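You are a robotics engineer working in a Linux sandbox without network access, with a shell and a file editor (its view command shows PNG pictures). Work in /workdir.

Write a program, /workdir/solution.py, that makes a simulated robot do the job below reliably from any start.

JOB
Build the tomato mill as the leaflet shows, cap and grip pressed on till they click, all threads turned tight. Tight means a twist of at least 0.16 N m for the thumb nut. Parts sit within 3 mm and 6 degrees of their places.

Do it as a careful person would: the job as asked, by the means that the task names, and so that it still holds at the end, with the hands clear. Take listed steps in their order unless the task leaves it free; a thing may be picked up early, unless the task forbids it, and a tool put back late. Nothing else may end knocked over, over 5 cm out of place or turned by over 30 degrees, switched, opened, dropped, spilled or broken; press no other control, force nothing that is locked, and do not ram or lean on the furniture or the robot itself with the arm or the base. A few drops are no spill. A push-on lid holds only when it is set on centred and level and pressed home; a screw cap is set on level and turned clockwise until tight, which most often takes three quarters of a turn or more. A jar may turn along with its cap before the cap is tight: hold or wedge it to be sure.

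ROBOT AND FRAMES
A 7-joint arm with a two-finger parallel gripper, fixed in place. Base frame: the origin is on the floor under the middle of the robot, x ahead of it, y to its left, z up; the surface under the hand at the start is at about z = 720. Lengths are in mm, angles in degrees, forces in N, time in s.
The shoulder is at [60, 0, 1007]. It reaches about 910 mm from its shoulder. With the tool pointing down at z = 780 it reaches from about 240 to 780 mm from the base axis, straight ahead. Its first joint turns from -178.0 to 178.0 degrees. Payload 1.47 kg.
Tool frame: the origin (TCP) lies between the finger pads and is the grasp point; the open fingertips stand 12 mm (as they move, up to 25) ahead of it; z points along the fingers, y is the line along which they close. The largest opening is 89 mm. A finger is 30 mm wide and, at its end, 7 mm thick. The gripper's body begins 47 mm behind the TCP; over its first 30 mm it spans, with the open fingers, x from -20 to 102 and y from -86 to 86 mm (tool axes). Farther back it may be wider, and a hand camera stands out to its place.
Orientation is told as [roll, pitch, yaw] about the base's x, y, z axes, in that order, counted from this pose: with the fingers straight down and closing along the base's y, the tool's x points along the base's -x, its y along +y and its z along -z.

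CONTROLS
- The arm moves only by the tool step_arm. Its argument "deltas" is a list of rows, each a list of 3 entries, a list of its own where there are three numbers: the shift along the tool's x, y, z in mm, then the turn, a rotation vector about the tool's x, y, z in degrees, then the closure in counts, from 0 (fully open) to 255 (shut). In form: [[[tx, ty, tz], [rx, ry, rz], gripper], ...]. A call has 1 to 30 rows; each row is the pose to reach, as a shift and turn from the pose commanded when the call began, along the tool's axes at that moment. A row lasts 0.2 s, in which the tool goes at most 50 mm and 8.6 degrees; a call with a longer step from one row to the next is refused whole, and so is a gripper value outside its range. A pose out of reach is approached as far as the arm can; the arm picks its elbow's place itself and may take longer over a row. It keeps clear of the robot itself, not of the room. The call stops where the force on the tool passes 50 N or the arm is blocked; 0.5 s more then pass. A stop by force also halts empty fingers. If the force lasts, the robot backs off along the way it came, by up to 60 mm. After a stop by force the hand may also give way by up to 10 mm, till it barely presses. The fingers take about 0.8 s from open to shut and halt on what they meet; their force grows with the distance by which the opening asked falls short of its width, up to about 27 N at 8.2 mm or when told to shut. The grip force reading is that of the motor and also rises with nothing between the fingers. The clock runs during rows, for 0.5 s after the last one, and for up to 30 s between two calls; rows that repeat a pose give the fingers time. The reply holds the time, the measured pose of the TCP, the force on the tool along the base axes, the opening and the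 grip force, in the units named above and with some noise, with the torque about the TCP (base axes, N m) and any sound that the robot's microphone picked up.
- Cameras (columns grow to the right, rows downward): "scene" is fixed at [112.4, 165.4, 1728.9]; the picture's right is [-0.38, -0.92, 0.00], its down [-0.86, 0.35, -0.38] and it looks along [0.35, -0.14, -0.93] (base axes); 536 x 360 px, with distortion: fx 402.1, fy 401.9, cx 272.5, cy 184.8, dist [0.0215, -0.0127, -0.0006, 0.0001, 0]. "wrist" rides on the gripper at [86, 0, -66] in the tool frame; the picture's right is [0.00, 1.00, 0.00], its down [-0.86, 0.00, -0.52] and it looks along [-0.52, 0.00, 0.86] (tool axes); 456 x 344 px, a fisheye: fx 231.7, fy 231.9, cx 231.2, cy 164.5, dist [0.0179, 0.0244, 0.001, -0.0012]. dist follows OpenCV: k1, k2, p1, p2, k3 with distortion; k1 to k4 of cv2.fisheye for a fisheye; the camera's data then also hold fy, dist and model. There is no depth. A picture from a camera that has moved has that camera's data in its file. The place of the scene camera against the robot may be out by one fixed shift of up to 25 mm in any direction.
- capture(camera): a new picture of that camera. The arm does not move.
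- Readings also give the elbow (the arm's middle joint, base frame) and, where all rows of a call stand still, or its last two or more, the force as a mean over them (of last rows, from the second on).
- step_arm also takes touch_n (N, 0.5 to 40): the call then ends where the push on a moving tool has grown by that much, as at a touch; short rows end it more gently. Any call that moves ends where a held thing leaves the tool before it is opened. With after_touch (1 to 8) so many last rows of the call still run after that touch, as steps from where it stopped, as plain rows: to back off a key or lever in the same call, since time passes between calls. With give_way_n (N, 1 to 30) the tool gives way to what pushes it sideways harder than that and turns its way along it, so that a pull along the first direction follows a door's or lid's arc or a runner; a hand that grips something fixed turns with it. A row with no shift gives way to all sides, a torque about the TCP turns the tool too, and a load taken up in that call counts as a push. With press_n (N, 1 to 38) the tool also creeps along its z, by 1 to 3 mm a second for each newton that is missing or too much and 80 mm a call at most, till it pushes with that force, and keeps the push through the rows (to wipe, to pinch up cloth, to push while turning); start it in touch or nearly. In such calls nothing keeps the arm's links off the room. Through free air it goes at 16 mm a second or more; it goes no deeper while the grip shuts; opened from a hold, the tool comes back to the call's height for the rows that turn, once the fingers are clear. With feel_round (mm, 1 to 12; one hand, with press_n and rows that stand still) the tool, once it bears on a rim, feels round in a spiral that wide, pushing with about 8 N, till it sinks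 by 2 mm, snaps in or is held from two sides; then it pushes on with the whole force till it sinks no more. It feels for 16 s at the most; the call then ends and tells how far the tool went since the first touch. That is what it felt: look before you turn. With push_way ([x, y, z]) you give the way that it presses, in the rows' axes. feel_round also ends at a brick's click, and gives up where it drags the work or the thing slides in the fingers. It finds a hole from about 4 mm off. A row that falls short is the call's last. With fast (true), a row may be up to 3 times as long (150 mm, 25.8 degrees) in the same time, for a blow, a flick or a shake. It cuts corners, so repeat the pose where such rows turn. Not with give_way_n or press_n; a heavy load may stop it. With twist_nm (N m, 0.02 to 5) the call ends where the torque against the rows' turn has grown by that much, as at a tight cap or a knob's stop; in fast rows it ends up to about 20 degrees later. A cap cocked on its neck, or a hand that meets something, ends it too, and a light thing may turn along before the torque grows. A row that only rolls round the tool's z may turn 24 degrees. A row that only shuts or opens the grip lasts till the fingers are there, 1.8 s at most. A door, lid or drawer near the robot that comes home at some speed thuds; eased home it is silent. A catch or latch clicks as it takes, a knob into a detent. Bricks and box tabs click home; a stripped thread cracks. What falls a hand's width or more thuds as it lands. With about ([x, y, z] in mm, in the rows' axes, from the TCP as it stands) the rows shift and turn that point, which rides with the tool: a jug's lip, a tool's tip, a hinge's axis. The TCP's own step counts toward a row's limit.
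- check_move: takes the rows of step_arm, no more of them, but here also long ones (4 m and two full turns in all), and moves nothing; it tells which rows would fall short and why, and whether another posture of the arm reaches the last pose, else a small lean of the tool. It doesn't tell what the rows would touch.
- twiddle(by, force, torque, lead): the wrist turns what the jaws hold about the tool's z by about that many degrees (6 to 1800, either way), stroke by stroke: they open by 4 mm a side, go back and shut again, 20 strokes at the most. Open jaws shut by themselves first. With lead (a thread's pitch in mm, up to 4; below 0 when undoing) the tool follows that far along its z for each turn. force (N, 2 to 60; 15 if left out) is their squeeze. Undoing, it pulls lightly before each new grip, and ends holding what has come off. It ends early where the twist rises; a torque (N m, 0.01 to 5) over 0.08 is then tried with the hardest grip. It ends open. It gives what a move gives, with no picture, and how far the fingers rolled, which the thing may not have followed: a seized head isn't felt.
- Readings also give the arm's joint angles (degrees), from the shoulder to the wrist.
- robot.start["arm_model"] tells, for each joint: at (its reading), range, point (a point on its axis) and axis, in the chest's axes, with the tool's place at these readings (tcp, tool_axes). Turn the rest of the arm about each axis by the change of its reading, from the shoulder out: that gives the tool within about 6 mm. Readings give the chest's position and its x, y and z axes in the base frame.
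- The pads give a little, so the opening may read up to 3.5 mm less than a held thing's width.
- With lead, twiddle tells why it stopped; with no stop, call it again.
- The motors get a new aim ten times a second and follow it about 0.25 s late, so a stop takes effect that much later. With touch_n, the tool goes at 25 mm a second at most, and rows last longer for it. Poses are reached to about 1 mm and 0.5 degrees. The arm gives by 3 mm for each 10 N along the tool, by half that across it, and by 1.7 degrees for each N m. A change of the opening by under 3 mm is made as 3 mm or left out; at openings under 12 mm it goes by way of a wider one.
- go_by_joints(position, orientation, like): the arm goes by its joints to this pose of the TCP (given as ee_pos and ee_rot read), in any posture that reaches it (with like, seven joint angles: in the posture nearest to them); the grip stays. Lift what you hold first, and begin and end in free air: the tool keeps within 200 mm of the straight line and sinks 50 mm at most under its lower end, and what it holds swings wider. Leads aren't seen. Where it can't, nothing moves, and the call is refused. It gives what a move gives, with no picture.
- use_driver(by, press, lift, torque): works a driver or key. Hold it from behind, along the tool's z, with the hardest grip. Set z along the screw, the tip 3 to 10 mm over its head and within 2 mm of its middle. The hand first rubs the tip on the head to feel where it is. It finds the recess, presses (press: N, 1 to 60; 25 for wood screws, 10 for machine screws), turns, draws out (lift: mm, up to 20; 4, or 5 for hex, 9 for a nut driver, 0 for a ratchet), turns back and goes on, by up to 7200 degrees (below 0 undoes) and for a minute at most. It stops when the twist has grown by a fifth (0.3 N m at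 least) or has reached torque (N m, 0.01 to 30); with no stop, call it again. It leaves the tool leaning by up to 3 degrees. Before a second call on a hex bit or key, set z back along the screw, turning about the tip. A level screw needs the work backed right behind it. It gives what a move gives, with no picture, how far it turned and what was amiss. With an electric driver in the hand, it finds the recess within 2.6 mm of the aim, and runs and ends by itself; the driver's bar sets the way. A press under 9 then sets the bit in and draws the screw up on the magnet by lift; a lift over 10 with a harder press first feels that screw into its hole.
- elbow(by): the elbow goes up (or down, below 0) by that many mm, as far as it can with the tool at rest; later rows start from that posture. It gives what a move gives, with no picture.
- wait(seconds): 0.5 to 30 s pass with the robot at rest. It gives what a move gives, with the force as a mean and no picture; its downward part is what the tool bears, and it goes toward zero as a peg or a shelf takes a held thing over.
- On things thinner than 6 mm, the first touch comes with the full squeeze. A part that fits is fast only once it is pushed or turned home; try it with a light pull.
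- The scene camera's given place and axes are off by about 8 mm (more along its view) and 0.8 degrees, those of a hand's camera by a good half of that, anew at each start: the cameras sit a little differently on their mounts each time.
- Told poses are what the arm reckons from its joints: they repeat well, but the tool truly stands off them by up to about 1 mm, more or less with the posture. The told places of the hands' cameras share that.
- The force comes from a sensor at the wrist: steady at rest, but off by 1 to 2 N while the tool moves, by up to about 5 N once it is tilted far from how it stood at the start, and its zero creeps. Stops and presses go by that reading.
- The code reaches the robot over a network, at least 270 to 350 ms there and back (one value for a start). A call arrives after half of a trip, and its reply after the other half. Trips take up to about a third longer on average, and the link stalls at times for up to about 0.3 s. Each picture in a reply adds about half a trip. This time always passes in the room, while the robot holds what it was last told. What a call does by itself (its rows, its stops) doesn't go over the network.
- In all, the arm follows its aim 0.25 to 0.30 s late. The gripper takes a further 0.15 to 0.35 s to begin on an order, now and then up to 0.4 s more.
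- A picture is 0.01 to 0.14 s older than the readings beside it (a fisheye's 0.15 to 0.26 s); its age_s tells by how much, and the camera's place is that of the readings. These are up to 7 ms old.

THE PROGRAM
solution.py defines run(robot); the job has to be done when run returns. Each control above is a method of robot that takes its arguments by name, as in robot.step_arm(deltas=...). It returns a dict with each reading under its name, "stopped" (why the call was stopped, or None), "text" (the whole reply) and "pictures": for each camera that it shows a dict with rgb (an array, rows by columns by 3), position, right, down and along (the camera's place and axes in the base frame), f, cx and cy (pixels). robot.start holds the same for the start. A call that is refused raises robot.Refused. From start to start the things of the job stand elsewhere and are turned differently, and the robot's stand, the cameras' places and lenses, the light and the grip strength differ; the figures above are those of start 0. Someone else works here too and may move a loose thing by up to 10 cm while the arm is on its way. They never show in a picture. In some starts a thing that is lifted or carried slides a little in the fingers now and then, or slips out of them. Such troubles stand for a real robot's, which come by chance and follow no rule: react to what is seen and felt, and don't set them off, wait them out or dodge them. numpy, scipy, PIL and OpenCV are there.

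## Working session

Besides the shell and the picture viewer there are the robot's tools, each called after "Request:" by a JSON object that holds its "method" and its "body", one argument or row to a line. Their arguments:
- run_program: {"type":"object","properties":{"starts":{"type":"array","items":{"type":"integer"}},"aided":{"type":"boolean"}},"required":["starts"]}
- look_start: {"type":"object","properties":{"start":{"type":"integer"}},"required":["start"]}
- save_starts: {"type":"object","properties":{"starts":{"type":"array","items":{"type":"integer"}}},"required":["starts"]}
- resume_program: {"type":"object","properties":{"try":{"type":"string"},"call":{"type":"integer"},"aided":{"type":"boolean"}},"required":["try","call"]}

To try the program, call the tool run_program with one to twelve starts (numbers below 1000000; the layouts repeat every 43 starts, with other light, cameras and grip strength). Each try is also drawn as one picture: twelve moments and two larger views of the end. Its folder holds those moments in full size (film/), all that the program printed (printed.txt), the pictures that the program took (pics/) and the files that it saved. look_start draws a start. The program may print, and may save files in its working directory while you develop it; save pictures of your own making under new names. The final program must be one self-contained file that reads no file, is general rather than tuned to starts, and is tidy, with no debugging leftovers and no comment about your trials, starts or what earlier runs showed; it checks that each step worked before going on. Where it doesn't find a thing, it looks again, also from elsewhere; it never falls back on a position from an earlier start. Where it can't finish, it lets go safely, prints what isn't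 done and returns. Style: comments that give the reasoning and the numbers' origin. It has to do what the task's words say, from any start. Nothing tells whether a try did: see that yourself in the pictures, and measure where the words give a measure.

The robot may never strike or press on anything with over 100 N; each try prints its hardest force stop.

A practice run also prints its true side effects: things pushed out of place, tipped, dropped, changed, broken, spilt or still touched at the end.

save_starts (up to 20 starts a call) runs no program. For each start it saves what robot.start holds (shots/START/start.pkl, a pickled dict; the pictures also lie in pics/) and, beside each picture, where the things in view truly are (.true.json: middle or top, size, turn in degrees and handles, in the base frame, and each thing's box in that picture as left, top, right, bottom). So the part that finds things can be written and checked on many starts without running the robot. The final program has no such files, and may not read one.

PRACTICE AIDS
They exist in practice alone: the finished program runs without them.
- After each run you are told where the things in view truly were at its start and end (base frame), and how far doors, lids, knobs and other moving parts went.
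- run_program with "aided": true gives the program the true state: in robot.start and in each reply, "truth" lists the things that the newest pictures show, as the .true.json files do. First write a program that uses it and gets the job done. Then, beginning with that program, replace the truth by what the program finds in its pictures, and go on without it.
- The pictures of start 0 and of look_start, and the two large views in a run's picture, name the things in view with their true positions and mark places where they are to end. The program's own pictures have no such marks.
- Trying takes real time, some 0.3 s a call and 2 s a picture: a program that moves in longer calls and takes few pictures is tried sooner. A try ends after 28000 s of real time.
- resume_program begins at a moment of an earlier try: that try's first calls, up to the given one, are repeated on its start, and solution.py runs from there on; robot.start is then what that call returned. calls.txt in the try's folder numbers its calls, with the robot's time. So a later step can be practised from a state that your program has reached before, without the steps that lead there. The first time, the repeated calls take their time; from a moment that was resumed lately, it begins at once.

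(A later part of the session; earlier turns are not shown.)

```bash
cd /workdir/runs; grep -v '^  #' 014_start2/log.txt | cut -c1-190 | head -150
```

```text
take_stock    stand [463.9 87.8 807.6] tilt 0.2 yaw 66.0 err [-0.1 -0.2 -0.4] true tilt 0 yaw -114
   board [449.2 -197.0 724.4] tilt 0.2 yaw 92.4
   board [503.3 387.7 723.9] tilt 0.5 yaw 89.9
   leaflet [954.8 160.2 852.9] tilt 63.1 yaw -162.2
   hopper [427.9 387.5 762.6] tilt 0.3 yaw 89.9 err [0.9 -0.5 0.6] true tilt 0 yaw -90
   bowl [607.1 320.7 755.3] tilt 1.1 yaw 0.8 err [0.1 0.7 0.3] true tilt 0 yaw -135
   paddle [483.0 -268.5 793.2] tilt 5.0 yaw 14.8 err [0.0 -0.5 0.2] true tilt 5 yaw 15
   sieve [603.4 467.3 742.6] tilt 1.9 yaw -0.7 err [1.4 0.3 1.6] true tilt 0 yaw -90
   bar [294.5 -122.7 734.3] tilt 2.5 yaw 90.9 err [-0.5 0.3 -0.7] true tilt 0 yaw 91
   weight [439.2 -180.4 738.4] tilt 2.3 yaw 3.0 err [0.2 0.6 0.4] true tilt 0 yaw 23
   sleeve [407.6 -114.6 739.4] tilt 1.2 yaw -3.8 err [-0.4 -0.6 -0.6] true tilt 0 yaw -101
   sleeve [558.7 -273.0 740.2] tilt 2.7 yaw -6.1 err [-0.3 -1.0 0.2] true tilt 0 yaw -48
   nut [517.4 -151.6 735.8] tilt 3.5 yaw 3.0 err [-0.6 -1.6 -1.2] true tilt 0 yaw 138
   nut [591.2 -87.9 735.9] tilt 2.4 yaw -0.3 err [0.2 -0.9 -1.1] true tilt 0 yaw 150
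   cap [449.4 -99.9 738.5] tilt 4.5 yaw 0.7 err [0.4 0.1 0.5] true tilt 0 yaw -115
   bush [593.7 -160.2 740.1] tilt 4.5 yaw -0.3 err [0.7 -0.2 0.1] true tilt 0 yaw 44
   crank [367.0 -241.7 746.5] tilt 3.0 yaw 72.1 err [0.0 -0.7 -0.5] true tilt 0 yaw 72
   grip [366.6 -106.2 741.0] tilt 89.6 yaw -27.6 err [-0.4 0.8 0.0] true tilt 89 yaw 67 (45.1s)
survey === call 19 (51.2s)
locate bowl [607.7 320.5 755.5] tilt 0.0 yaw 2.0 err [0.7 0.5 0.5] true tilt 0 yaw -135 sc [0.56 0.47] (1.5s)
plan lean 0 cost 0.7 tool [0.0 56.3 54.1] open 25 goal [463.8 87.6 731.3] tilt 0 (0.6s)
see_in_hand d [-0.27 -0.21 2.12] rot [0.9 -1.2 0.2] sc 0.56 bowl [464.2 89.0 942.7] tilt 1.6 yaw 130.9 err [1.2 2.0 -2.3] true tilt 0 yaw 157 (0.9s)
see_mill d [0.36 -0.04 -0.15] sc 0.70 stand [464.2 87.8 807.4] tilt 0.2 yaw 66.1 err [0.2 -0.2 -0.6] true tilt 0 yaw -114 (0.2s)
see_in_hand d [3.24 1.73 -3.70] rot [-0.4 0.7 -2.1] sc 0.67 bowl [468.9 87.2 792.4] tilt 1.6 yaw -157.1 err [2.9 0.2 1.4] true tilt 1 yaw -133 (1.0s)
see_mill d [0.44 -0.04 0.82] sc 0.59 stand [464.7 87.7 808.3] tilt 0.2 yaw 65.8 err [0.7 -0.3 0.3] true tilt 0 yaw -114 (0.3s)
see_in_hand d [0.01 -0.10 0.15] rot [0.0 0.0 -0.0] sc 0.66 bowl [464.9 88.8 789.9] tilt 0.2 yaw -159.1 err [1.9 0.8 0.9] true tilt 1 yaw -135 (0.9s)
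see_mill d [-0.39 0.24 -0.19] sc 0.61 stand [464.3 88.0 808.1] tilt 0.2 yaw 66.0 err [0.3 -0.0 0.1] true tilt 0 yaw -114 (0.3s)
   sunk to 0.9
lower bowl True left [0.7 0.3 0.9] (0.0s)
see_mill d [-0.55 -0.23 -0.45] sc 0.72 stand [463.7 87.7 807.6] tilt 0.2 yaw 66.2 err [-0.3 -0.3 -0.4] true tilt 0 yaw -114 (0.3s)
inspect True off [0.0 0.5 0.4] sc 0.51 bowl [463.7 88.0 757.0] tilt 0.0 yaw -158.8 err [0.7 0.0 0.0] true tilt 0 yaw -135 (0.9s)
do === bowl call 48 mark 1 t 116 (8.4s)
locate hopper [426.8 387.4 761.3] tilt 0.0 yaw 89.9 err [-0.2 -0.6 -0.7] true tilt 0 yaw -90 sc [0.80 0.80] (2.7s)
plan lean 0 cost 0.7 tool [0.0 68.6 58.7] open 25 goal [463.7 87.7 786.8] tilt 0 (0.1s)
see_in_hand d [-0.18 0.64 1.95] rot [-1.0 -0.6 0.2] sc 0.79 hopper [463.1 86.8 950.3] tilt 1.8 yaw 176.4 err [0.1 -0.2 -0.7] true tilt 1 yaw 176 (1.6s)
see_mill d [0.55 -1.05 -0.39] sc 0.67 stand [464.3 86.7 807.2] tilt 0.2 yaw 66.0 err [0.3 -1.3 -0.8] true tilt 0 yaw -114 (0.3s)
see_in_hand d [-0.02 0.13 0.02] rot [-0.2 0.1 -0.0] sc 0.77 hopper [464.9 86.8 907.2] tilt 0.3 yaw -114.2 err [-0.1 -0.2 -0.8] true tilt 1 yaw -115 (1.6s)
see_mill d [-0.02 0.69 -0.36] sc 0.70 stand [464.3 87.4 806.9] tilt 0.2 yaw 66.1 err [0.3 -0.6 -1.1] true tilt 0 yaw -114 (0.5s)
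   sunk to 47.0
   sunk to 42.0
   sunk to 33.2
lower hopper False left [-0.1 1.7 87.3] (0.0s)
see_in_hand d [0.20 -0.19 0.19] rot [0.2 0.8 -0.3] sc 0.78 hopper [463.6 87.4 952.3] tilt 0.6 yaw 176.2 err [-1.4 0.4 -0.7] true tilt 1 yaw 175 (1.5s)
see_mill d [-2.57 0.12 0.14] sc 0.67 stand [461.7 87.5 807.0] tilt 0.2 yaw 65.9 err [-2.3 -0.5 -1.0] true tilt 0 yaw -114 (0.3s)
see_in_hand d [0.02 0.08 0.04] rot [-0.0 0.0 -0.0] sc 0.77 hopper [462.2 88.5 906.6] tilt 0.4 yaw -114.2 err [-0.8 0.5 -0.4] true tilt 1 yaw -115 (1.5s)
see_mill d [0.74 0.78 -0.19] sc 0.67 stand [462.5 88.3 806.8] tilt 0.2 yaw 66.1 err [-1.5 0.3 -1.2] true tilt 0 yaw -114 (0.5s)
   sunk to -0.9
lower hopper True left [0.7 0.0 -0.9] (0.0s)
see_mill d [1.21 -0.45 0.79] sc 0.72 stand [463.7 87.8 807.6] tilt 0.2 yaw 66.0 err [-0.3 -0.2 -0.4] true tilt 0 yaw -114 (0.4s)
inspect True off [0.1 0.0 -0.2] sc 0.71 hopper [463.8 87.8 819.4] tilt 0.0 yaw -114.2 err [-0.2 -0.2 -0.6] true tilt 0 yaw -114 (1.1s)
do === hopper call 88 mark 2 t 215 (15.6s)
locate sieve [602.3 467.2 741.1] tilt 0.0 yaw 3.8 err [0.3 0.2 0.1] true tilt 0 yaw -90 sc [0.83 0.75] (1.1s)
plan lean 0 cost 0.8 tool [0.0 0.0 30.4] open 27 goal [463.8 87.8 789.6] tilt 0 (1.0s)
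see_in_hand d [0.01 -0.01 -0.17] rot [0.0 0.0 -0.0] sc 0.75 sieve [463.8 88.0 931.7] tilt 0.2 yaw -104.0 err [-0.2 -0.0 0.7] true tilt 0 yaw -48 (0.6s)
see_mill d [0.34 0.19 0.48] sc 0.77 stand [464.0 88.0 808.1] tilt 0.2 yaw 66.0 err [0.0 0.0 0.1] true tilt 0 yaw -114 (0.6s)
see_in_hand d [-0.01 -0.04 -0.16] rot [-0.0 0.0 -0.0] sc 0.82 sieve [463.7 87.8 841.7] tilt 0.1 yaw -173.8 err [-0.3 -0.2 0.7] true tilt 0 yaw -118 (0.6s)
see_mill d [-0.52 -0.39 1.05] sc 0.77 stand [463.5 87.6 809.1] tilt 0.2 yaw 66.0 err [-0.5 -0.4 1.1] true tilt 0 yaw -114 (0.9s)
see_guide sc 0.72 hopper [463.6 87.6 820.9] tilt 0.0 yaw -114.3 err [-0.4 -0.4 0.9] true tilt 0 yaw -114 (0.1s)
   sunk to 0.4
lower sieve True left [-0.3 0.3 0.4] (0.0s)
see_mill d [0.21 0.10 -1.23] sc 0.80 stand [463.7 87.7 807.9] tilt 0.2 yaw 66.0 err [-0.3 -0.3 -0.1] true tilt 0 yaw -114 (0.9s)
inspect True off [-0.6 -0.1 -0.2] sc 0.49 sieve [463.2 87.5 801.0] tilt 0.0 yaw -174.0 err [0.2 -0.5 -1.0] true tilt 0 yaw -118 (1.5s)
do === sieve call 115 mark 3 t 268 (7.3s)
locate paddle [483.2 -268.2 792.4] tilt 5.3 yaw 15.0 err [0.2 -0.2 -0.6] true tilt 5 yaw 15 sc [0.73 0.71] (9.0s)
plan lean 0 cost 0.4 tool [0.0 0.0 96.1] open 25 goal [463.2 87.5 792.7] tilt 0 (0.1s)
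see_in_hand d [-0.00 0.24 -0.06] rot [0.2 -0.0 0.0] sc 0.82 paddle [463.3 87.8 982.4] tilt 0.3 yaw 176.0 err [0.3 -0.2 0.4] true tilt 0 yaw 176 (0.9s)
see_mill d [0.01 0.40 -0.37] sc 0.74 stand [463.7 88.1 807.5] tilt 0.2 yaw 66.0 err [-0.3 0.1 -0.5] true tilt 0 yaw -114 (0.4s)
see_in_hand d [-0.02 -0.16 -0.09] rot [-0.0 -0.1 0.0] sc 0.88 paddle [462.9 88.3 901.9] tilt 0.2 yaw -114.0 err [-0.1 0.3 -0.1] true tilt 0 yaw -115 (0.9s)
see_mill d [-0.07 -0.14 0.22] sc 0.69 stand [463.7 88.0 807.8] tilt 0.2 yaw 66.1 err [-0.3 -0.0 -0.2] true tilt 0 yaw -114 (0.9s)
see_guide sc 0.40 sieve [463.1 88.1 800.8] tilt 0.0 yaw -173.9 err [0.1 0.1 -1.2] true tilt 0 yaw -118 (0.1s)
   sunk to 1.9
lower paddle True left [0.1 -0.1 1.9] (0.0s)
see_mill d [-0.05 -0.09 -0.25] sc 0.77 stand [463.6 87.9 807.5] tilt 0.2 yaw 66.0 err [-0.4 -0.1 -0.5] true tilt 0 yaw -114 (0.8s)
inspect True off [-0.4 -0.2 1.2] sc 0.67 paddle [462.6 87.8 855.8] tilt 0.0 yaw -114.3 err [-0.4 -0.2 -0.2] true tilt 0 yaw -115 (1.2s)
do === paddle call 140 mark 4 t 328 (14.7s)
locate weight [438.8 -181.5 737.3] tilt 0.0 yaw -105.8 err [-0.2 -0.5 -0.7] true tilt 0 yaw 23 sc [0.83 0.82] (6.8s)
plan lean -15 cost 3.5 tool [-16.6 0.0 27.4] open 55 goal [462.6 87.8 827.5] tilt 0 (2.0s)
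see_in_hand d [0.01 0.03 0.05] rot [-0.0 0.0 0.0] sc 0.89 weight [462.7 87.9 953.8] tilt 0.2 yaw 130.8 err [-0.3 -0.1 -0.2] true tilt 0 yaw 99 (0.5s)
see_mill d [0.04 -0.10 0.19] sc 0.72 stand [463.7 87.8 807.7] tilt 0.2 yaw 66.0 err [-0.3 -0.2 -0.3] true tilt 0 yaw -114 (0.9s)
see_in_hand d [0.05 0.07 0.19] rot [-0.0 -0.0 0.0] sc 0.84 weight [463.3 86.8 954.6] tilt 0.2 yaw -158.9 err [0.3 -0.2 -0.4] true tilt 0 yaw 169 (0.4s)
see_mill d [0.03 -0.05 0.07] sc 0.72 stand [463.7 87.7 807.8] tilt 0.2 yaw 66.1 err [-0.3 -0.3 -0.2] true tilt 0 yaw -114 (1.2s)
see_guide sc 0.58 paddle [462.8 87.6 856.1] tilt 0.1 yaw -115.0 err [-0.2 -0.4 0.1] true tilt 0 yaw -115 (0.1s)
   sunk to 0.0
lower weight True left [-0.1 -0.7 0.0] (0.0s)
see_mill d [-0.22 0.23 -0.05] sc 0.74 stand [463.5 88.0 807.7] tilt 0.2 yaw 66.1 err [-0.5 -0.0 -0.3] true tilt 0 yaw -114 (1.2s)
inspect True off [-0.4 -0.4 -0.5] sc 0.72 weight [462.2 87.5 835.3] tilt 0.0 yaw -158.9 err [-0.8 0.5 -0.7] true tilt 0 yaw 169 (1.9s)
do === weight call 167 mark 5 t 401 (14.9s)
locate sleeve [558.6 -272.5 739.1] tilt 0.0 yaw -24.1 err [-0.4 -0.5 -0.9] true tilt 0 yaw -48 sc [0.68 0.73] (3.2s)
plan lean 0 cost 0.8 tool [0.0 0.0 26.7] open 35 goal [426.2 4.0 852.7] tilt 0 (1.5s)
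see_in_hand d [-0.00 -0.15 0.45] rot [0.0 -0.0 -0.0] sc 0.75 sleeve [425.7 4.1 934.5] tilt 0.2 yaw 116.2 err [-0.3 0.1 -0.5] true tilt 0 yaw -76 (0.5s)
see_mill d [0.22 -0.11 -0.27] sc 0.68 stand [463.7 87.9 807.4] tilt 0.2 yaw 66.0 err [-0.3 -0.1 -0.6] true tilt 0 yaw -114 (1.1s)
see_in_hand d [-0.00 -0.04 -0.21] rot [-0.0 -0.0 -0.0] sc 0.76 sleeve [426.3 4.1 934.5] tilt 0.1 yaw -173.9 err [0.3 0.1 -0.5] true tilt 0 yaw -6 (0.5s)
see_mill d [0.03 0.18 -0.04] sc 0.76 stand [463.7 88.0 807.4] tilt 0.2 yaw 66.0 err [-0.3 0.0 -0.6] true tilt 0 yaw -114 (1.3s)
   sunk to 0.4
lower sleeve True left [0.1 0.0 0.4] (0.0s)
see_mill d [-0.03 -0.21 0.24] sc 0.71 stand [463.7 87.8 807.6] tilt 0.2 yaw 66.1 err [-0.3 -0.2 -0.4] true tilt 0 yaw -114 (1.3s)
inspect True off [0.1 -0.2 -0.6] sc 0.69 sleeve [426.6 3.6 862.0] tilt 0.0 yaw -173.9 err [-0.4 -0.4 -1.0] true tilt 0 yaw -7 (1.8s)
do === sleeve call 193 mark 6 t 458 (10.8s)
locate sleeve [407.9 -114.6 739.4] tilt 0.0 yaw -24.7 err [-0.1 -0.6 -0.6] true tilt 0 yaw -101 sc [0.70 0.73] (7.0s)
plan lean 0 cost 0.8 tool [0.0 0.0 26.7] open 35 goal [501.0 172.0 852.2] tilt 0 (0.8s)
see_in_hand d [-0.00 -0.12 -0.04] rot [-0.0 -0.0 -0.0] sc 0.79 sleeve [500.8 172.8 934.5] tilt 0.2 yaw -89.1 err [-0.2 0.8 0.5] true tilt 0 yaw 6 (0.4s)
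see_mill d [-0.54 -0.17 0.07] sc 0.61 stand [463.2 87.6 807.7] tilt 0.2 yaw 66.0 err [-0.8 -0.4 -0.3] true tilt 0 yaw -114 (1.2s)
see_in_hand d [-0.00 -0.01 0.11] rot [-0.0 -0.0 -0.0] sc 0.80 sleeve [500.6 171.6 933.8] tilt 0.1 yaw -158.8 err [-0.4 -0.4 -0.2] true tilt 0 yaw 6 (0.5s)
see_mill d [0.36 0.06 0.18] sc 0.71 stand [463.5 87.7 807.9] tilt 0.2 yaw 66.1 err [-0.5 -0.3 -0.1] true tilt 0 yaw -114 (1.8s)
   sunk to 0.5
lower sleeve True left [0.4 0.3 0.5] (0.0s)
see_mill d [0.15 -0.13 -0.10] sc 0.68 stand [463.7 87.6 807.8] tilt 0.2 yaw 66.0 err [-0.3 -0.4 -0.2] true tilt 0 yaw -114 (1.8s)
inspect True off [0.3 0.5 -0.2] sc 0.68 sleeve [501.4 172.3 862.1] tilt 0.0 yaw -159.0 err [0.4 0.3 -0.9] true tilt 0 yaw -64 (2.3s)
do === sleeve call 220 mark 7 t 521 (15.0s)
locate bar [295.2 -123.4 734.7] tilt 0.0 yaw 90.9 err [0.2 -0.4 -0.3] true tilt 0 yaw 91 sc [0.74 0.86] (3.6s)
plan lean -15 cost 3.4 tool [5.1 0.0 28.5] open 45 goal [463.7 87.7 872.5] tilt 0 (0.4s)
see_in_hand d [0.14 -0.10 0.53] rot [0.1 0.0 -0.0] sc 0.88 bar [463.5 87.3 950.9] tilt 0.3 yaw 176.1 err [0.5 0.3 -0.1] true tilt 0 yaw 176 (0.7s)
see_mill d [0.35 0.50 -0.04] sc 0.72 stand [464.0 88.1 807.8] tilt 0.2 yaw 66.1 err [0.0 0.1 -0.2] true tilt 0 yaw -114 (0.9s)
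see_in_hand d [-0.00 0.08 -0.01] rot [0.2 0.0 -0.1] sc 0.91 bar [464.4 88.1 950.7] tilt 0.1 yaw -114.1 err [-0.6 0.1 -0.3] true tilt 0 yaw -114 (0.7s)
see_mill d [-0.11 -0.06 0.00] sc 0.80 stand [463.9 88.0 807.8] tilt 0.2 yaw 66.1 err [-0.1 0.0 -0.2] true tilt 0 yaw -114 (1.3s)
   sunk to 0.2
lower bar True left [0.8 0.1 0.2] (0.0s)
see_mill d [-0.24 -0.10 -0.56] sc 0.76 stand [463.7 87.9 807.2] tilt 0.2 yaw 66.0 err [-0.3 -0.1 -0.8] true tilt 0 yaw -114 (1.3s)
inspect True off [0.8 0.5 -0.1] sc 0.83 bar [464.5 88.6 876.9] tilt 0.0 yaw -114.1 err [-0.5 0.6 -1.1] true tilt 0 yaw -114 (1.9s)
do === bar call 247 mark 8 t 583 (11.4s)
locate bush [592.8 -160.1 739.1] tilt 0.0 yaw 3.3 err [-0.2 -0.1 -0.9] true tilt 0 yaw 44 sc [0.74 0.71] (3.7s)
plan lean 0 cost 1.7 tool [0.0 0.0 36.5] open 41 goal [462.8 87.8 872.8] tilt 0 (1.6s)
TROUBLE the fingers did not close on the bush
locate bush [532.9 -101.5 739.2] tilt 0.0 yaw 1.5 err [-0.1 -0.5 -0.8] true tilt 0 yaw 45 sc [0.71 0.68] (11.5s)
plan lean 0 cost 1.7 tool [0.0 0.0 36.5] open 41 goal [462.8 87.8 872.8] tilt 0 (1.6s)
see_in_hand d [-0.00 -0.14 0.06] rot [-0.0 -0.0 -0.0] sc 0.79 bush [462.9 88.3 955.9] tilt 0.1 yaw -103.8 err [-0.1 0.3 -0.1] true tilt 0 yaw 130 (0.4s)
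see_mill d [-0.22 0.14 0.30] sc 0.81 stand [463.4 88.1 807.5] tilt 0.2 yaw 66.0 err [-0.6 0.1 -0.5] true tilt 0 yaw -114 (1.3s)
see_in_hand d [-0.00 -0.05 0.03] rot [0.0 -0.0 -0.0] sc 0.74 bush [462.9 87.8 955.7] tilt 0.0 yaw -173.9 err [-0.1 -0.2 -0.3] true tilt 0 yaw 60 (0.5s)
see_mill d [0.13 -0.11 -0.26] sc 0.81 stand [463.6 88.0 807.2] tilt 0.2 yaw 66.0 err [-0.4 -0.0 -0.8] true tilt 0 yaw -114 (1.7s)
see_guide sc 0.59 paddle [462.8 88.0 855.6] tilt 0.1 yaw -114.5 err [-0.2 -0.0 -0.4] true tilt 0 yaw -114 (0.1s)
   sunk to 10.0
   sunk to 0.8
lower bush True left [1.1 1.6 0.8] (0.0s)
see_mill d [-0.14 0.02 0.70] sc 0.74 stand [463.4 88.0 807.9] tilt 0.2 yaw 65.9 err [-0.6 -0.0 -0.1] true tilt 0 yaw -114 (1.9s)
inspect True off [0.4 0.7 -0.3] sc 0.77 bush [463.1 88.7 883.3] tilt 0.0 yaw -174.1 err [0.1 -0.3 -0.7] true tilt 0 yaw 63 (2.4s)
do === bush call 291 mark 9 t 694 (25.8s)
locate nut [591.2 -87.0 737.0] tilt 0.0 yaw -15.8 err [0.2 0.0 0.0] true tilt 0 yaw 150 sc [0.69 0.63] (3.9s)
plan lean 0 cost 1.1 tool [0.0 0.0 28.5] open 43 goal [425.9 4.2 882.9] tilt 0 (1.6s)
see_in_hand d [-0.00 -0.09 -0.02] rot [0.0 0.0 -0.0] sc 0.85 nut [425.4 4.4 932.8] tilt 0.2 yaw 115.9 err [0.4 -0.6 -0.2] true tilt 1 yaw 90 (0.5s)
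see_mill d [0.23 -0.25 0.39] sc 0.69 stand [463.7 87.7 808.3] tilt 0.2 yaw 66.1 err [-0.3 -0.3 0.3] true tilt 0 yaw -114 (1.5s)
see_in_hand d [-0.00 -0.00 -0.04] rot [0.0 -0.0 -0.0] sc 0.85 nut [426.2 4.1 932.5] tilt 0.1 yaw -174.0 err [0.2 0.1 0.5] true tilt 1 yaw 160 (0.5s)
see_mill d [-0.12 0.27 -0.20] sc 0.73 stand [463.5 88.0 808.1] tilt 0.2 yaw 66.1 err [-0.5 0.0 0.1] true tilt 0 yaw -114 (1.8s)
   sunk to 8.1
lower nut True left [0.3 -0.4 8.1] (0.0s)
see_mill d [-0.02 -0.13 -0.55] sc 0.67 stand [463.5 87.9 807.6] tilt 0.2 yaw 65.7 err [-0.5 -0.1 -0.4] true tilt 0 yaw -114 (2.0s)
inspect True off [0.8 -0.8 -0.4] sc 0.75 nut [426.4 3.5 889.7] tilt 0.0 yaw -174.3 err [0.4 -0.5 -0.3] true tilt 0 yaw -11 (2.6s)
do === nut call 320 mark 10 t 923 (13.3s)
locate nut [517.4 -150.2 736.8] tilt 0.0 yaw 113.8 err [-0.6 -0.2 -0.2] true tilt 0 yaw 138 sc [0.67 0.70] (4.2s)
plan lean 0 cost 1.1 tool [0.0 0.0 28.5] open 43 goal [501.5 171.9 882.1] tilt 0 (1.4s)
see_in_hand d [-0.00 -0.05 0.03] rot [-0.0 -0.0 -0.0] sc 0.88 nut [501.7 172.4 931.8] tilt 0.2 yaw -89.3 err [-0.3 -0.6 -0.2] true tilt 0 yaw -109 (0.5s)
```

```bash
cd /workdir/runs; awk '/=== weight/,0' 014_start1/log.txt | cut -c1-220 | head -90
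```

```text
do === weight call 192 mark 5 t 446 (16.5s)
  #193 449s go_b  p [455.7 -41.0 840.0] F [-0.8 -0.4 0.3] T [0.02 -0.11 0.00] w 88.7  
  #194 450s step1  p [455.8 -40.5 807.0] F [-0.3 -0.1 -0.1] T [0.02 -0.03 0.00] w 88.7  
  #195 picture 47
  #196 454s go_b  p [455.8 -40.1 807.3] F [-0.2 -0.2 -0.1] T [0.03 -0.02 -0.01] w 88.7  
  #197 picture 48
locate sleeve [456.5 -40.5 740.6] tilt 0.0 yaw -2.1 err [0.5 -0.5 0.6] true tilt 0 yaw -50 sc [0.67 0.70] (6.0s)
plan lean 0 cost 0.8 tool [0.0 0.0 26.7] open 35 goal [399.3 89.7 853.8] tilt 0 (1.4s)
  #198 464s step1  p [455.9 -40.0 807.3] F [-0.1 -0.2 -0.2] T [0.02 -0.01 -0.01] w 35.6  
  #199 466s go_b  p [456.4 -40.2 806.8] F [-0.2 -0.1 0.1] T [0.02 -0.03 -0.01] w 35.6  
  #200 picture 49
  #201 468s step1  p [456.3 -40.7 786.8] F [-0.1 -0.1 0.0] T [0.03 -0.01 -0.01] w 35.6  
  #202 471s step13 {'touch_n': 5} p [456.6 -41.1 756.5] F [0.0 -0.1 0.1] T [0.02 0.01 -0.01] w 35.6  
  #203 473s step1  p [456.7 -41.1 756.6] F [-0.1 -0.1 0.2] T [0.02 -0.02 0.00] w 20.0  
  #204 475s step5  p [456.6 -40.3 801.4] F [0.0 0.0 -0.2] T [0.01 0.00 -0.01] w 20.0  
  #205 478s go_b  p [399.4 90.0 952.6] F [0.1 0.0 -0.2] T [0.00 0.02 -0.01] w 20.0  
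  #206 picture 50
see_in_hand d [-0.00 0.51 -1.15] rot [-0.0 -0.0 -0.0] sc 0.77 sleeve [398.9 89.8 937.2] tilt 0.1 yaw 130.9 err [-0.1 -0.2 1.2] true tilt 0 yaw -94 (0.5s)
see_mill d [0.14 -0.09 -0.30] sc 0.75 stand [485.3 122.9 808.8] tilt 0.1 yaw 21.0 err [0.3 -0.1 0.8] true tilt 0 yaw -159 (0.8s)
TROUBLE the sleeve sits badly in the hand
  #207 481s wait {'seconds': 0.5} p [399.4 89.7 952.3] F [-0.1 -0.3 0.0] T [0.04 -0.02 -0.01] w 20.0  
  #208 484s go_b  p [424.8 339.2 788.4] F [0.0 -0.2 -0.1] T [0.03 0.00 -0.01] w 20.0  
  #209 picture 51
see_in_hand d [-0.00 0.03 -0.19] rot [-0.0 0.0 0.0] sc 0.75 sleeve [424.9 338.7 773.1] tilt 0.2 yaw -139.9 err [0.9 0.7 1.1] true tilt 0 yaw -5 (0.5s)
  #210 486s step1  p [424.9 338.9 774.8] F [-0.1 -0.2 0.0] T [0.04 -0.02 -0.01] w 20.0  
  #211 490s step14 {'touch_n': 3} p [424.7 338.8 758.7] F [-0.1 0.0 0.0] T [0.01 -0.03 -0.01] w 20.0  
  #212 492s step1  p [424.6 338.4 758.9] F [-0.1 0.0 0.1] T [0.01 -0.01 -0.01] w 28.8  
  #213 493s step4  p [425.1 338.7 778.8] F [0.0 -0.1 -0.1] T [0.02 0.00 -0.02] w 28.8  
  #214 494s step1  p [424.8 338.2 808.8] F [0.0 0.0 0.0] T [0.00 -0.01 -0.01] w 28.8  
  #215 497s go_b  p [424.4 337.8 810.8] F [-0.1 0.1 -0.1] T [-0.01 -0.02 -0.01] w 28.8  
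  #216 picture 52
  #217 501s go_b  p [424.7 338.2 810.7] F [-0.1 0.1 0.1] T [-0.02 0.00 -0.01] w 28.8  
  #218 picture 53
locate sleeve [423.9 338.1 740.7] tilt 0.0 yaw 37.5 err [-0.1 0.1 0.7] true tilt 0 yaw -5 sc [0.71 0.70] (3.4s)
plan lean 0 cost 0.8 tool [0.0 0.0 26.7] open 35 goal [399.4 89.8 853.5] tilt 0 (1.2s)
  #219 507s step1  p [424.7 338.3 810.6] F [-0.1 0.0 0.2] T [0.00 -0.01 -0.01] w 34.7  
  #220 509s go_b  p [423.9 338.6 806.5] F [0.2 -0.1 0.2] T [0.03 0.03 -0.01] w 34.7  
  #221 picture 54
  #222 511s step1  p [423.8 338.3 787.0] F [0.0 -0.2 0.2] T [0.03 0.00 -0.01] w 34.7  
  #223 514s step12 {'touch_n': 5} p [424.0 338.3 756.4] F [0.0 0.0 0.2] T [0.00 0.00 -0.01] w 34.7  
  #224 516s step1  p [423.8 338.2 756.4] F [-0.1 0.1 0.4] T [-0.02 -0.01 -0.01] w 20.0  
  #225 518s step5  p [423.6 338.1 801.9] F [0.1 0.0 -0.1] T [0.01 0.01 -0.02] w 20.0  
  #226 520s go_b  p [399.5 89.6 951.8] F [0.0 0.0 0.0] T [0.01 0.01 -0.01] w 20.0  
  #227 picture 55
see_in_hand d [-0.00 0.45 -0.76] rot [-0.0 -0.0 0.0] sc 0.79 sleeve [399.2 89.3 936.2] tilt 0.2 yaw 131.0 err [0.2 -0.7 1.2] true tilt 0 yaw -95 (0.5s)
see_mill d [-0.01 -0.03 0.05] sc 0.75 stand [485.2 122.9 808.8] tilt 0.1 yaw 21.2 err [0.2 -0.1 0.8] true tilt 0 yaw -159 (0.8s)
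TROUBLE the sleeve sits badly in the hand
  #228 524s wait {'seconds': 0.5} p [399.5 89.6 951.7] F [0.1 0.1 -0.1] T [-0.01 0.02 -0.01] w 20.0  
  #229 527s go_b  p [424.5 338.6 788.4] F [-0.2 0.1 0.1] T [-0.01 -0.01 -0.02] w 20.0  
  #230 picture 56
see_in_hand d [-0.00 -0.07 0.03] rot [-0.0 -0.0 0.0] sc 0.78 sleeve [424.8 338.4 772.7] tilt 0.2 yaw -140.1 err [0.8 0.4 0.7] true tilt 0 yaw -7 (0.5s)
  #231 529s step1  p [424.4 338.3 775.8] F [-0.2 0.0 0.0] T [0.00 -0.01 -0.01] w 20.0  
  #232 533s step14 {'touch_n': 3} p [424.6 338.2 758.9] F [0.0 0.0 0.0] T [0.01 0.00 0.00] w 20.0  
  #233 534s step1  p [424.7 338.3 759.2] F [0.0 0.1 0.0] T [-0.01 0.01 0.00] w 28.8  
  #234 536s step4  p [424.3 338.3 779.1] F [0.0 0.1 0.1] T [-0.01 0.01 -0.02] w 28.8  
  #235 537s step1  p [424.0 337.4 808.5] F [0.1 0.0 -0.1] T [0.00 0.02 -0.02] w 28.8  
  #236 540s go_b  p [424.9 338.0 810.3] F [0.1 0.2 0.4] T [-0.01 0.02 -0.01] w 28.8  
  #237 picture 57
  #238 544s go_b  p [424.5 338.1 810.2] F [0.0 0.1 -0.2] T [-0.01 0.01 -0.02] w 28.8  
  #239 picture 58
locate sleeve [424.5 338.3 740.7] tilt 0.0 yaw 37.2 err [0.5 0.3 0.7] true tilt 0 yaw -7 sc [0.69 0.66] (3.4s)
plan lean 0 cost 0.8 tool [0.0 0.0 26.7] open 35 goal [399.5 89.5 853.5] tilt 0 (1.2s)
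  #240 550s step1  p [424.5 338.3 810.3] F [0.1 0.0 0.0] T [0.01 0.03 -0.01] w 34.7  
  #241 552s go_b  p [424.7 338.0 806.6] F [-0.1 0.1 0.0] T [-0.02 0.00 -0.01] w 34.7  
  #242 picture 59
  #243 554s step1  p [424.4 338.3 787.2] F [0.0 0.1 0.0] T [0.00 0.00 0.00] w 34.7  
  #244 557s step13 {'touch_n': 5} p [424.8 338.1 756.7] F [0.1 0.0 0.2] T [0.00 0.01 -0.01] w 34.7  
  #245 559s step1  p [424.8 338.2 757.0] F [0.0 0.0 0.3] T [0.00 0.01 -0.01] w 19.6  
  #246 561s step5  p [424.6 338.5 802.3] F [-0.2 0.0 -0.3] T [-0.01 -0.02 -0.02] w 19.6  
  #247 564s go_b  p [399.3 89.4 953.1] F [0.2 0.1 0.1] T [-0.01 0.03 -0.01] w 19.6  
  #248 picture 60
see_in_hand d [-0.01 0.58 -1.01] rot [-0.0 -0.0 -0.0] sc 0.78 sleeve [398.8 89.1 937.1] tilt 0.2 yaw 131.2 err [-0.2 0.1 1.1] true tilt 0 yaw -106 (0.5s)
see_mill d [0.10 0.48 0.40] sc 0.75 stand [485.3 123.3 809.2] tilt 0.1 yaw 21.2 err [0.3 0.3 1.2] true tilt 0 yaw -159 (0.8s)
TROUBLE the sleeve sits badly in the hand
  #249 567s wait {'seconds': 0.5} p [399.4 89.6 952.9] F [0.0 0.1 -0.1] T [0.00 0.01 -0.01] w 19.6  
  #250 570s go_b  p [424.6 338.6 788.8] F [0.2 -0.2 -0.1] T [0.03 0.04 -0.01] w 19.6  
  #251 picture 61
see_in_hand d [-0.00 0.08 0.07] rot [0.0 -0.0 0.0] sc 0.79 sleeve [424.9 338.1 772.7] tilt 0.1 yaw -140.2 err [1.9 -0.9 0.7] true tilt 0 yaw -18 (0.4s)
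  #252 572s step1  p [425.1 338.7 776.3] F [-0.2 0.0 0.1] T [0.01 -0.03 -0.01] w 19.6  
  #253 576s step14 {'touch_n': 3} p [424.3 338.6 759.2] F [-0.2 -0.1 -0.1] T [0.02 -0.02 0.00] w 19.6  
  #254 577s step1  p [424.3 338.6 759.3] F [-0.2 -0.1 0.1] T [0.02 -0.02 -0.01] w 28.4  
  #255 579s step5  p [424.5 338.6 779.4] F [-0.2 -0.2 -0.4] T [0.03 -0.02 -0.02] w 28.4  
  #256 580s step1  p [424.3 338.1 809.0] F [-0.3 -0.4 -0.1] T [0.05 -0.03 -0.01] w 28.4  
  #257 583s go_b  p [424.8 338.6 810.1] F [-0.1 -0.1 -0.2] T [0.03 -0.02 -0.02] w 28.4  
  #258 picture 62
  #259 587s go_b  p [424.9 337.6 810.3] F [-0.2 -0.2 -0.1] T [0.03 -0.02 -0.01] w 28.4  
  #260 picture 63
locate sleeve [424.5 338.4 740.8] tilt 0.0 yaw -144.8 err [0.5 0.4 0.8] true tilt 0 yaw -21 sc [0.73 0.66] (3.3s)
plan lean 0 cost 0.8 tool [0.0 0.0 26.7] open 35 goal [399.6 89.9 853.9] tilt 0 (1.1s)
  #261 593s step1  p [424.8 337.6 810.3] F [-0.1 -0.2 0.0] T [0.04 -0.01 -0.01] w 35.6  
```

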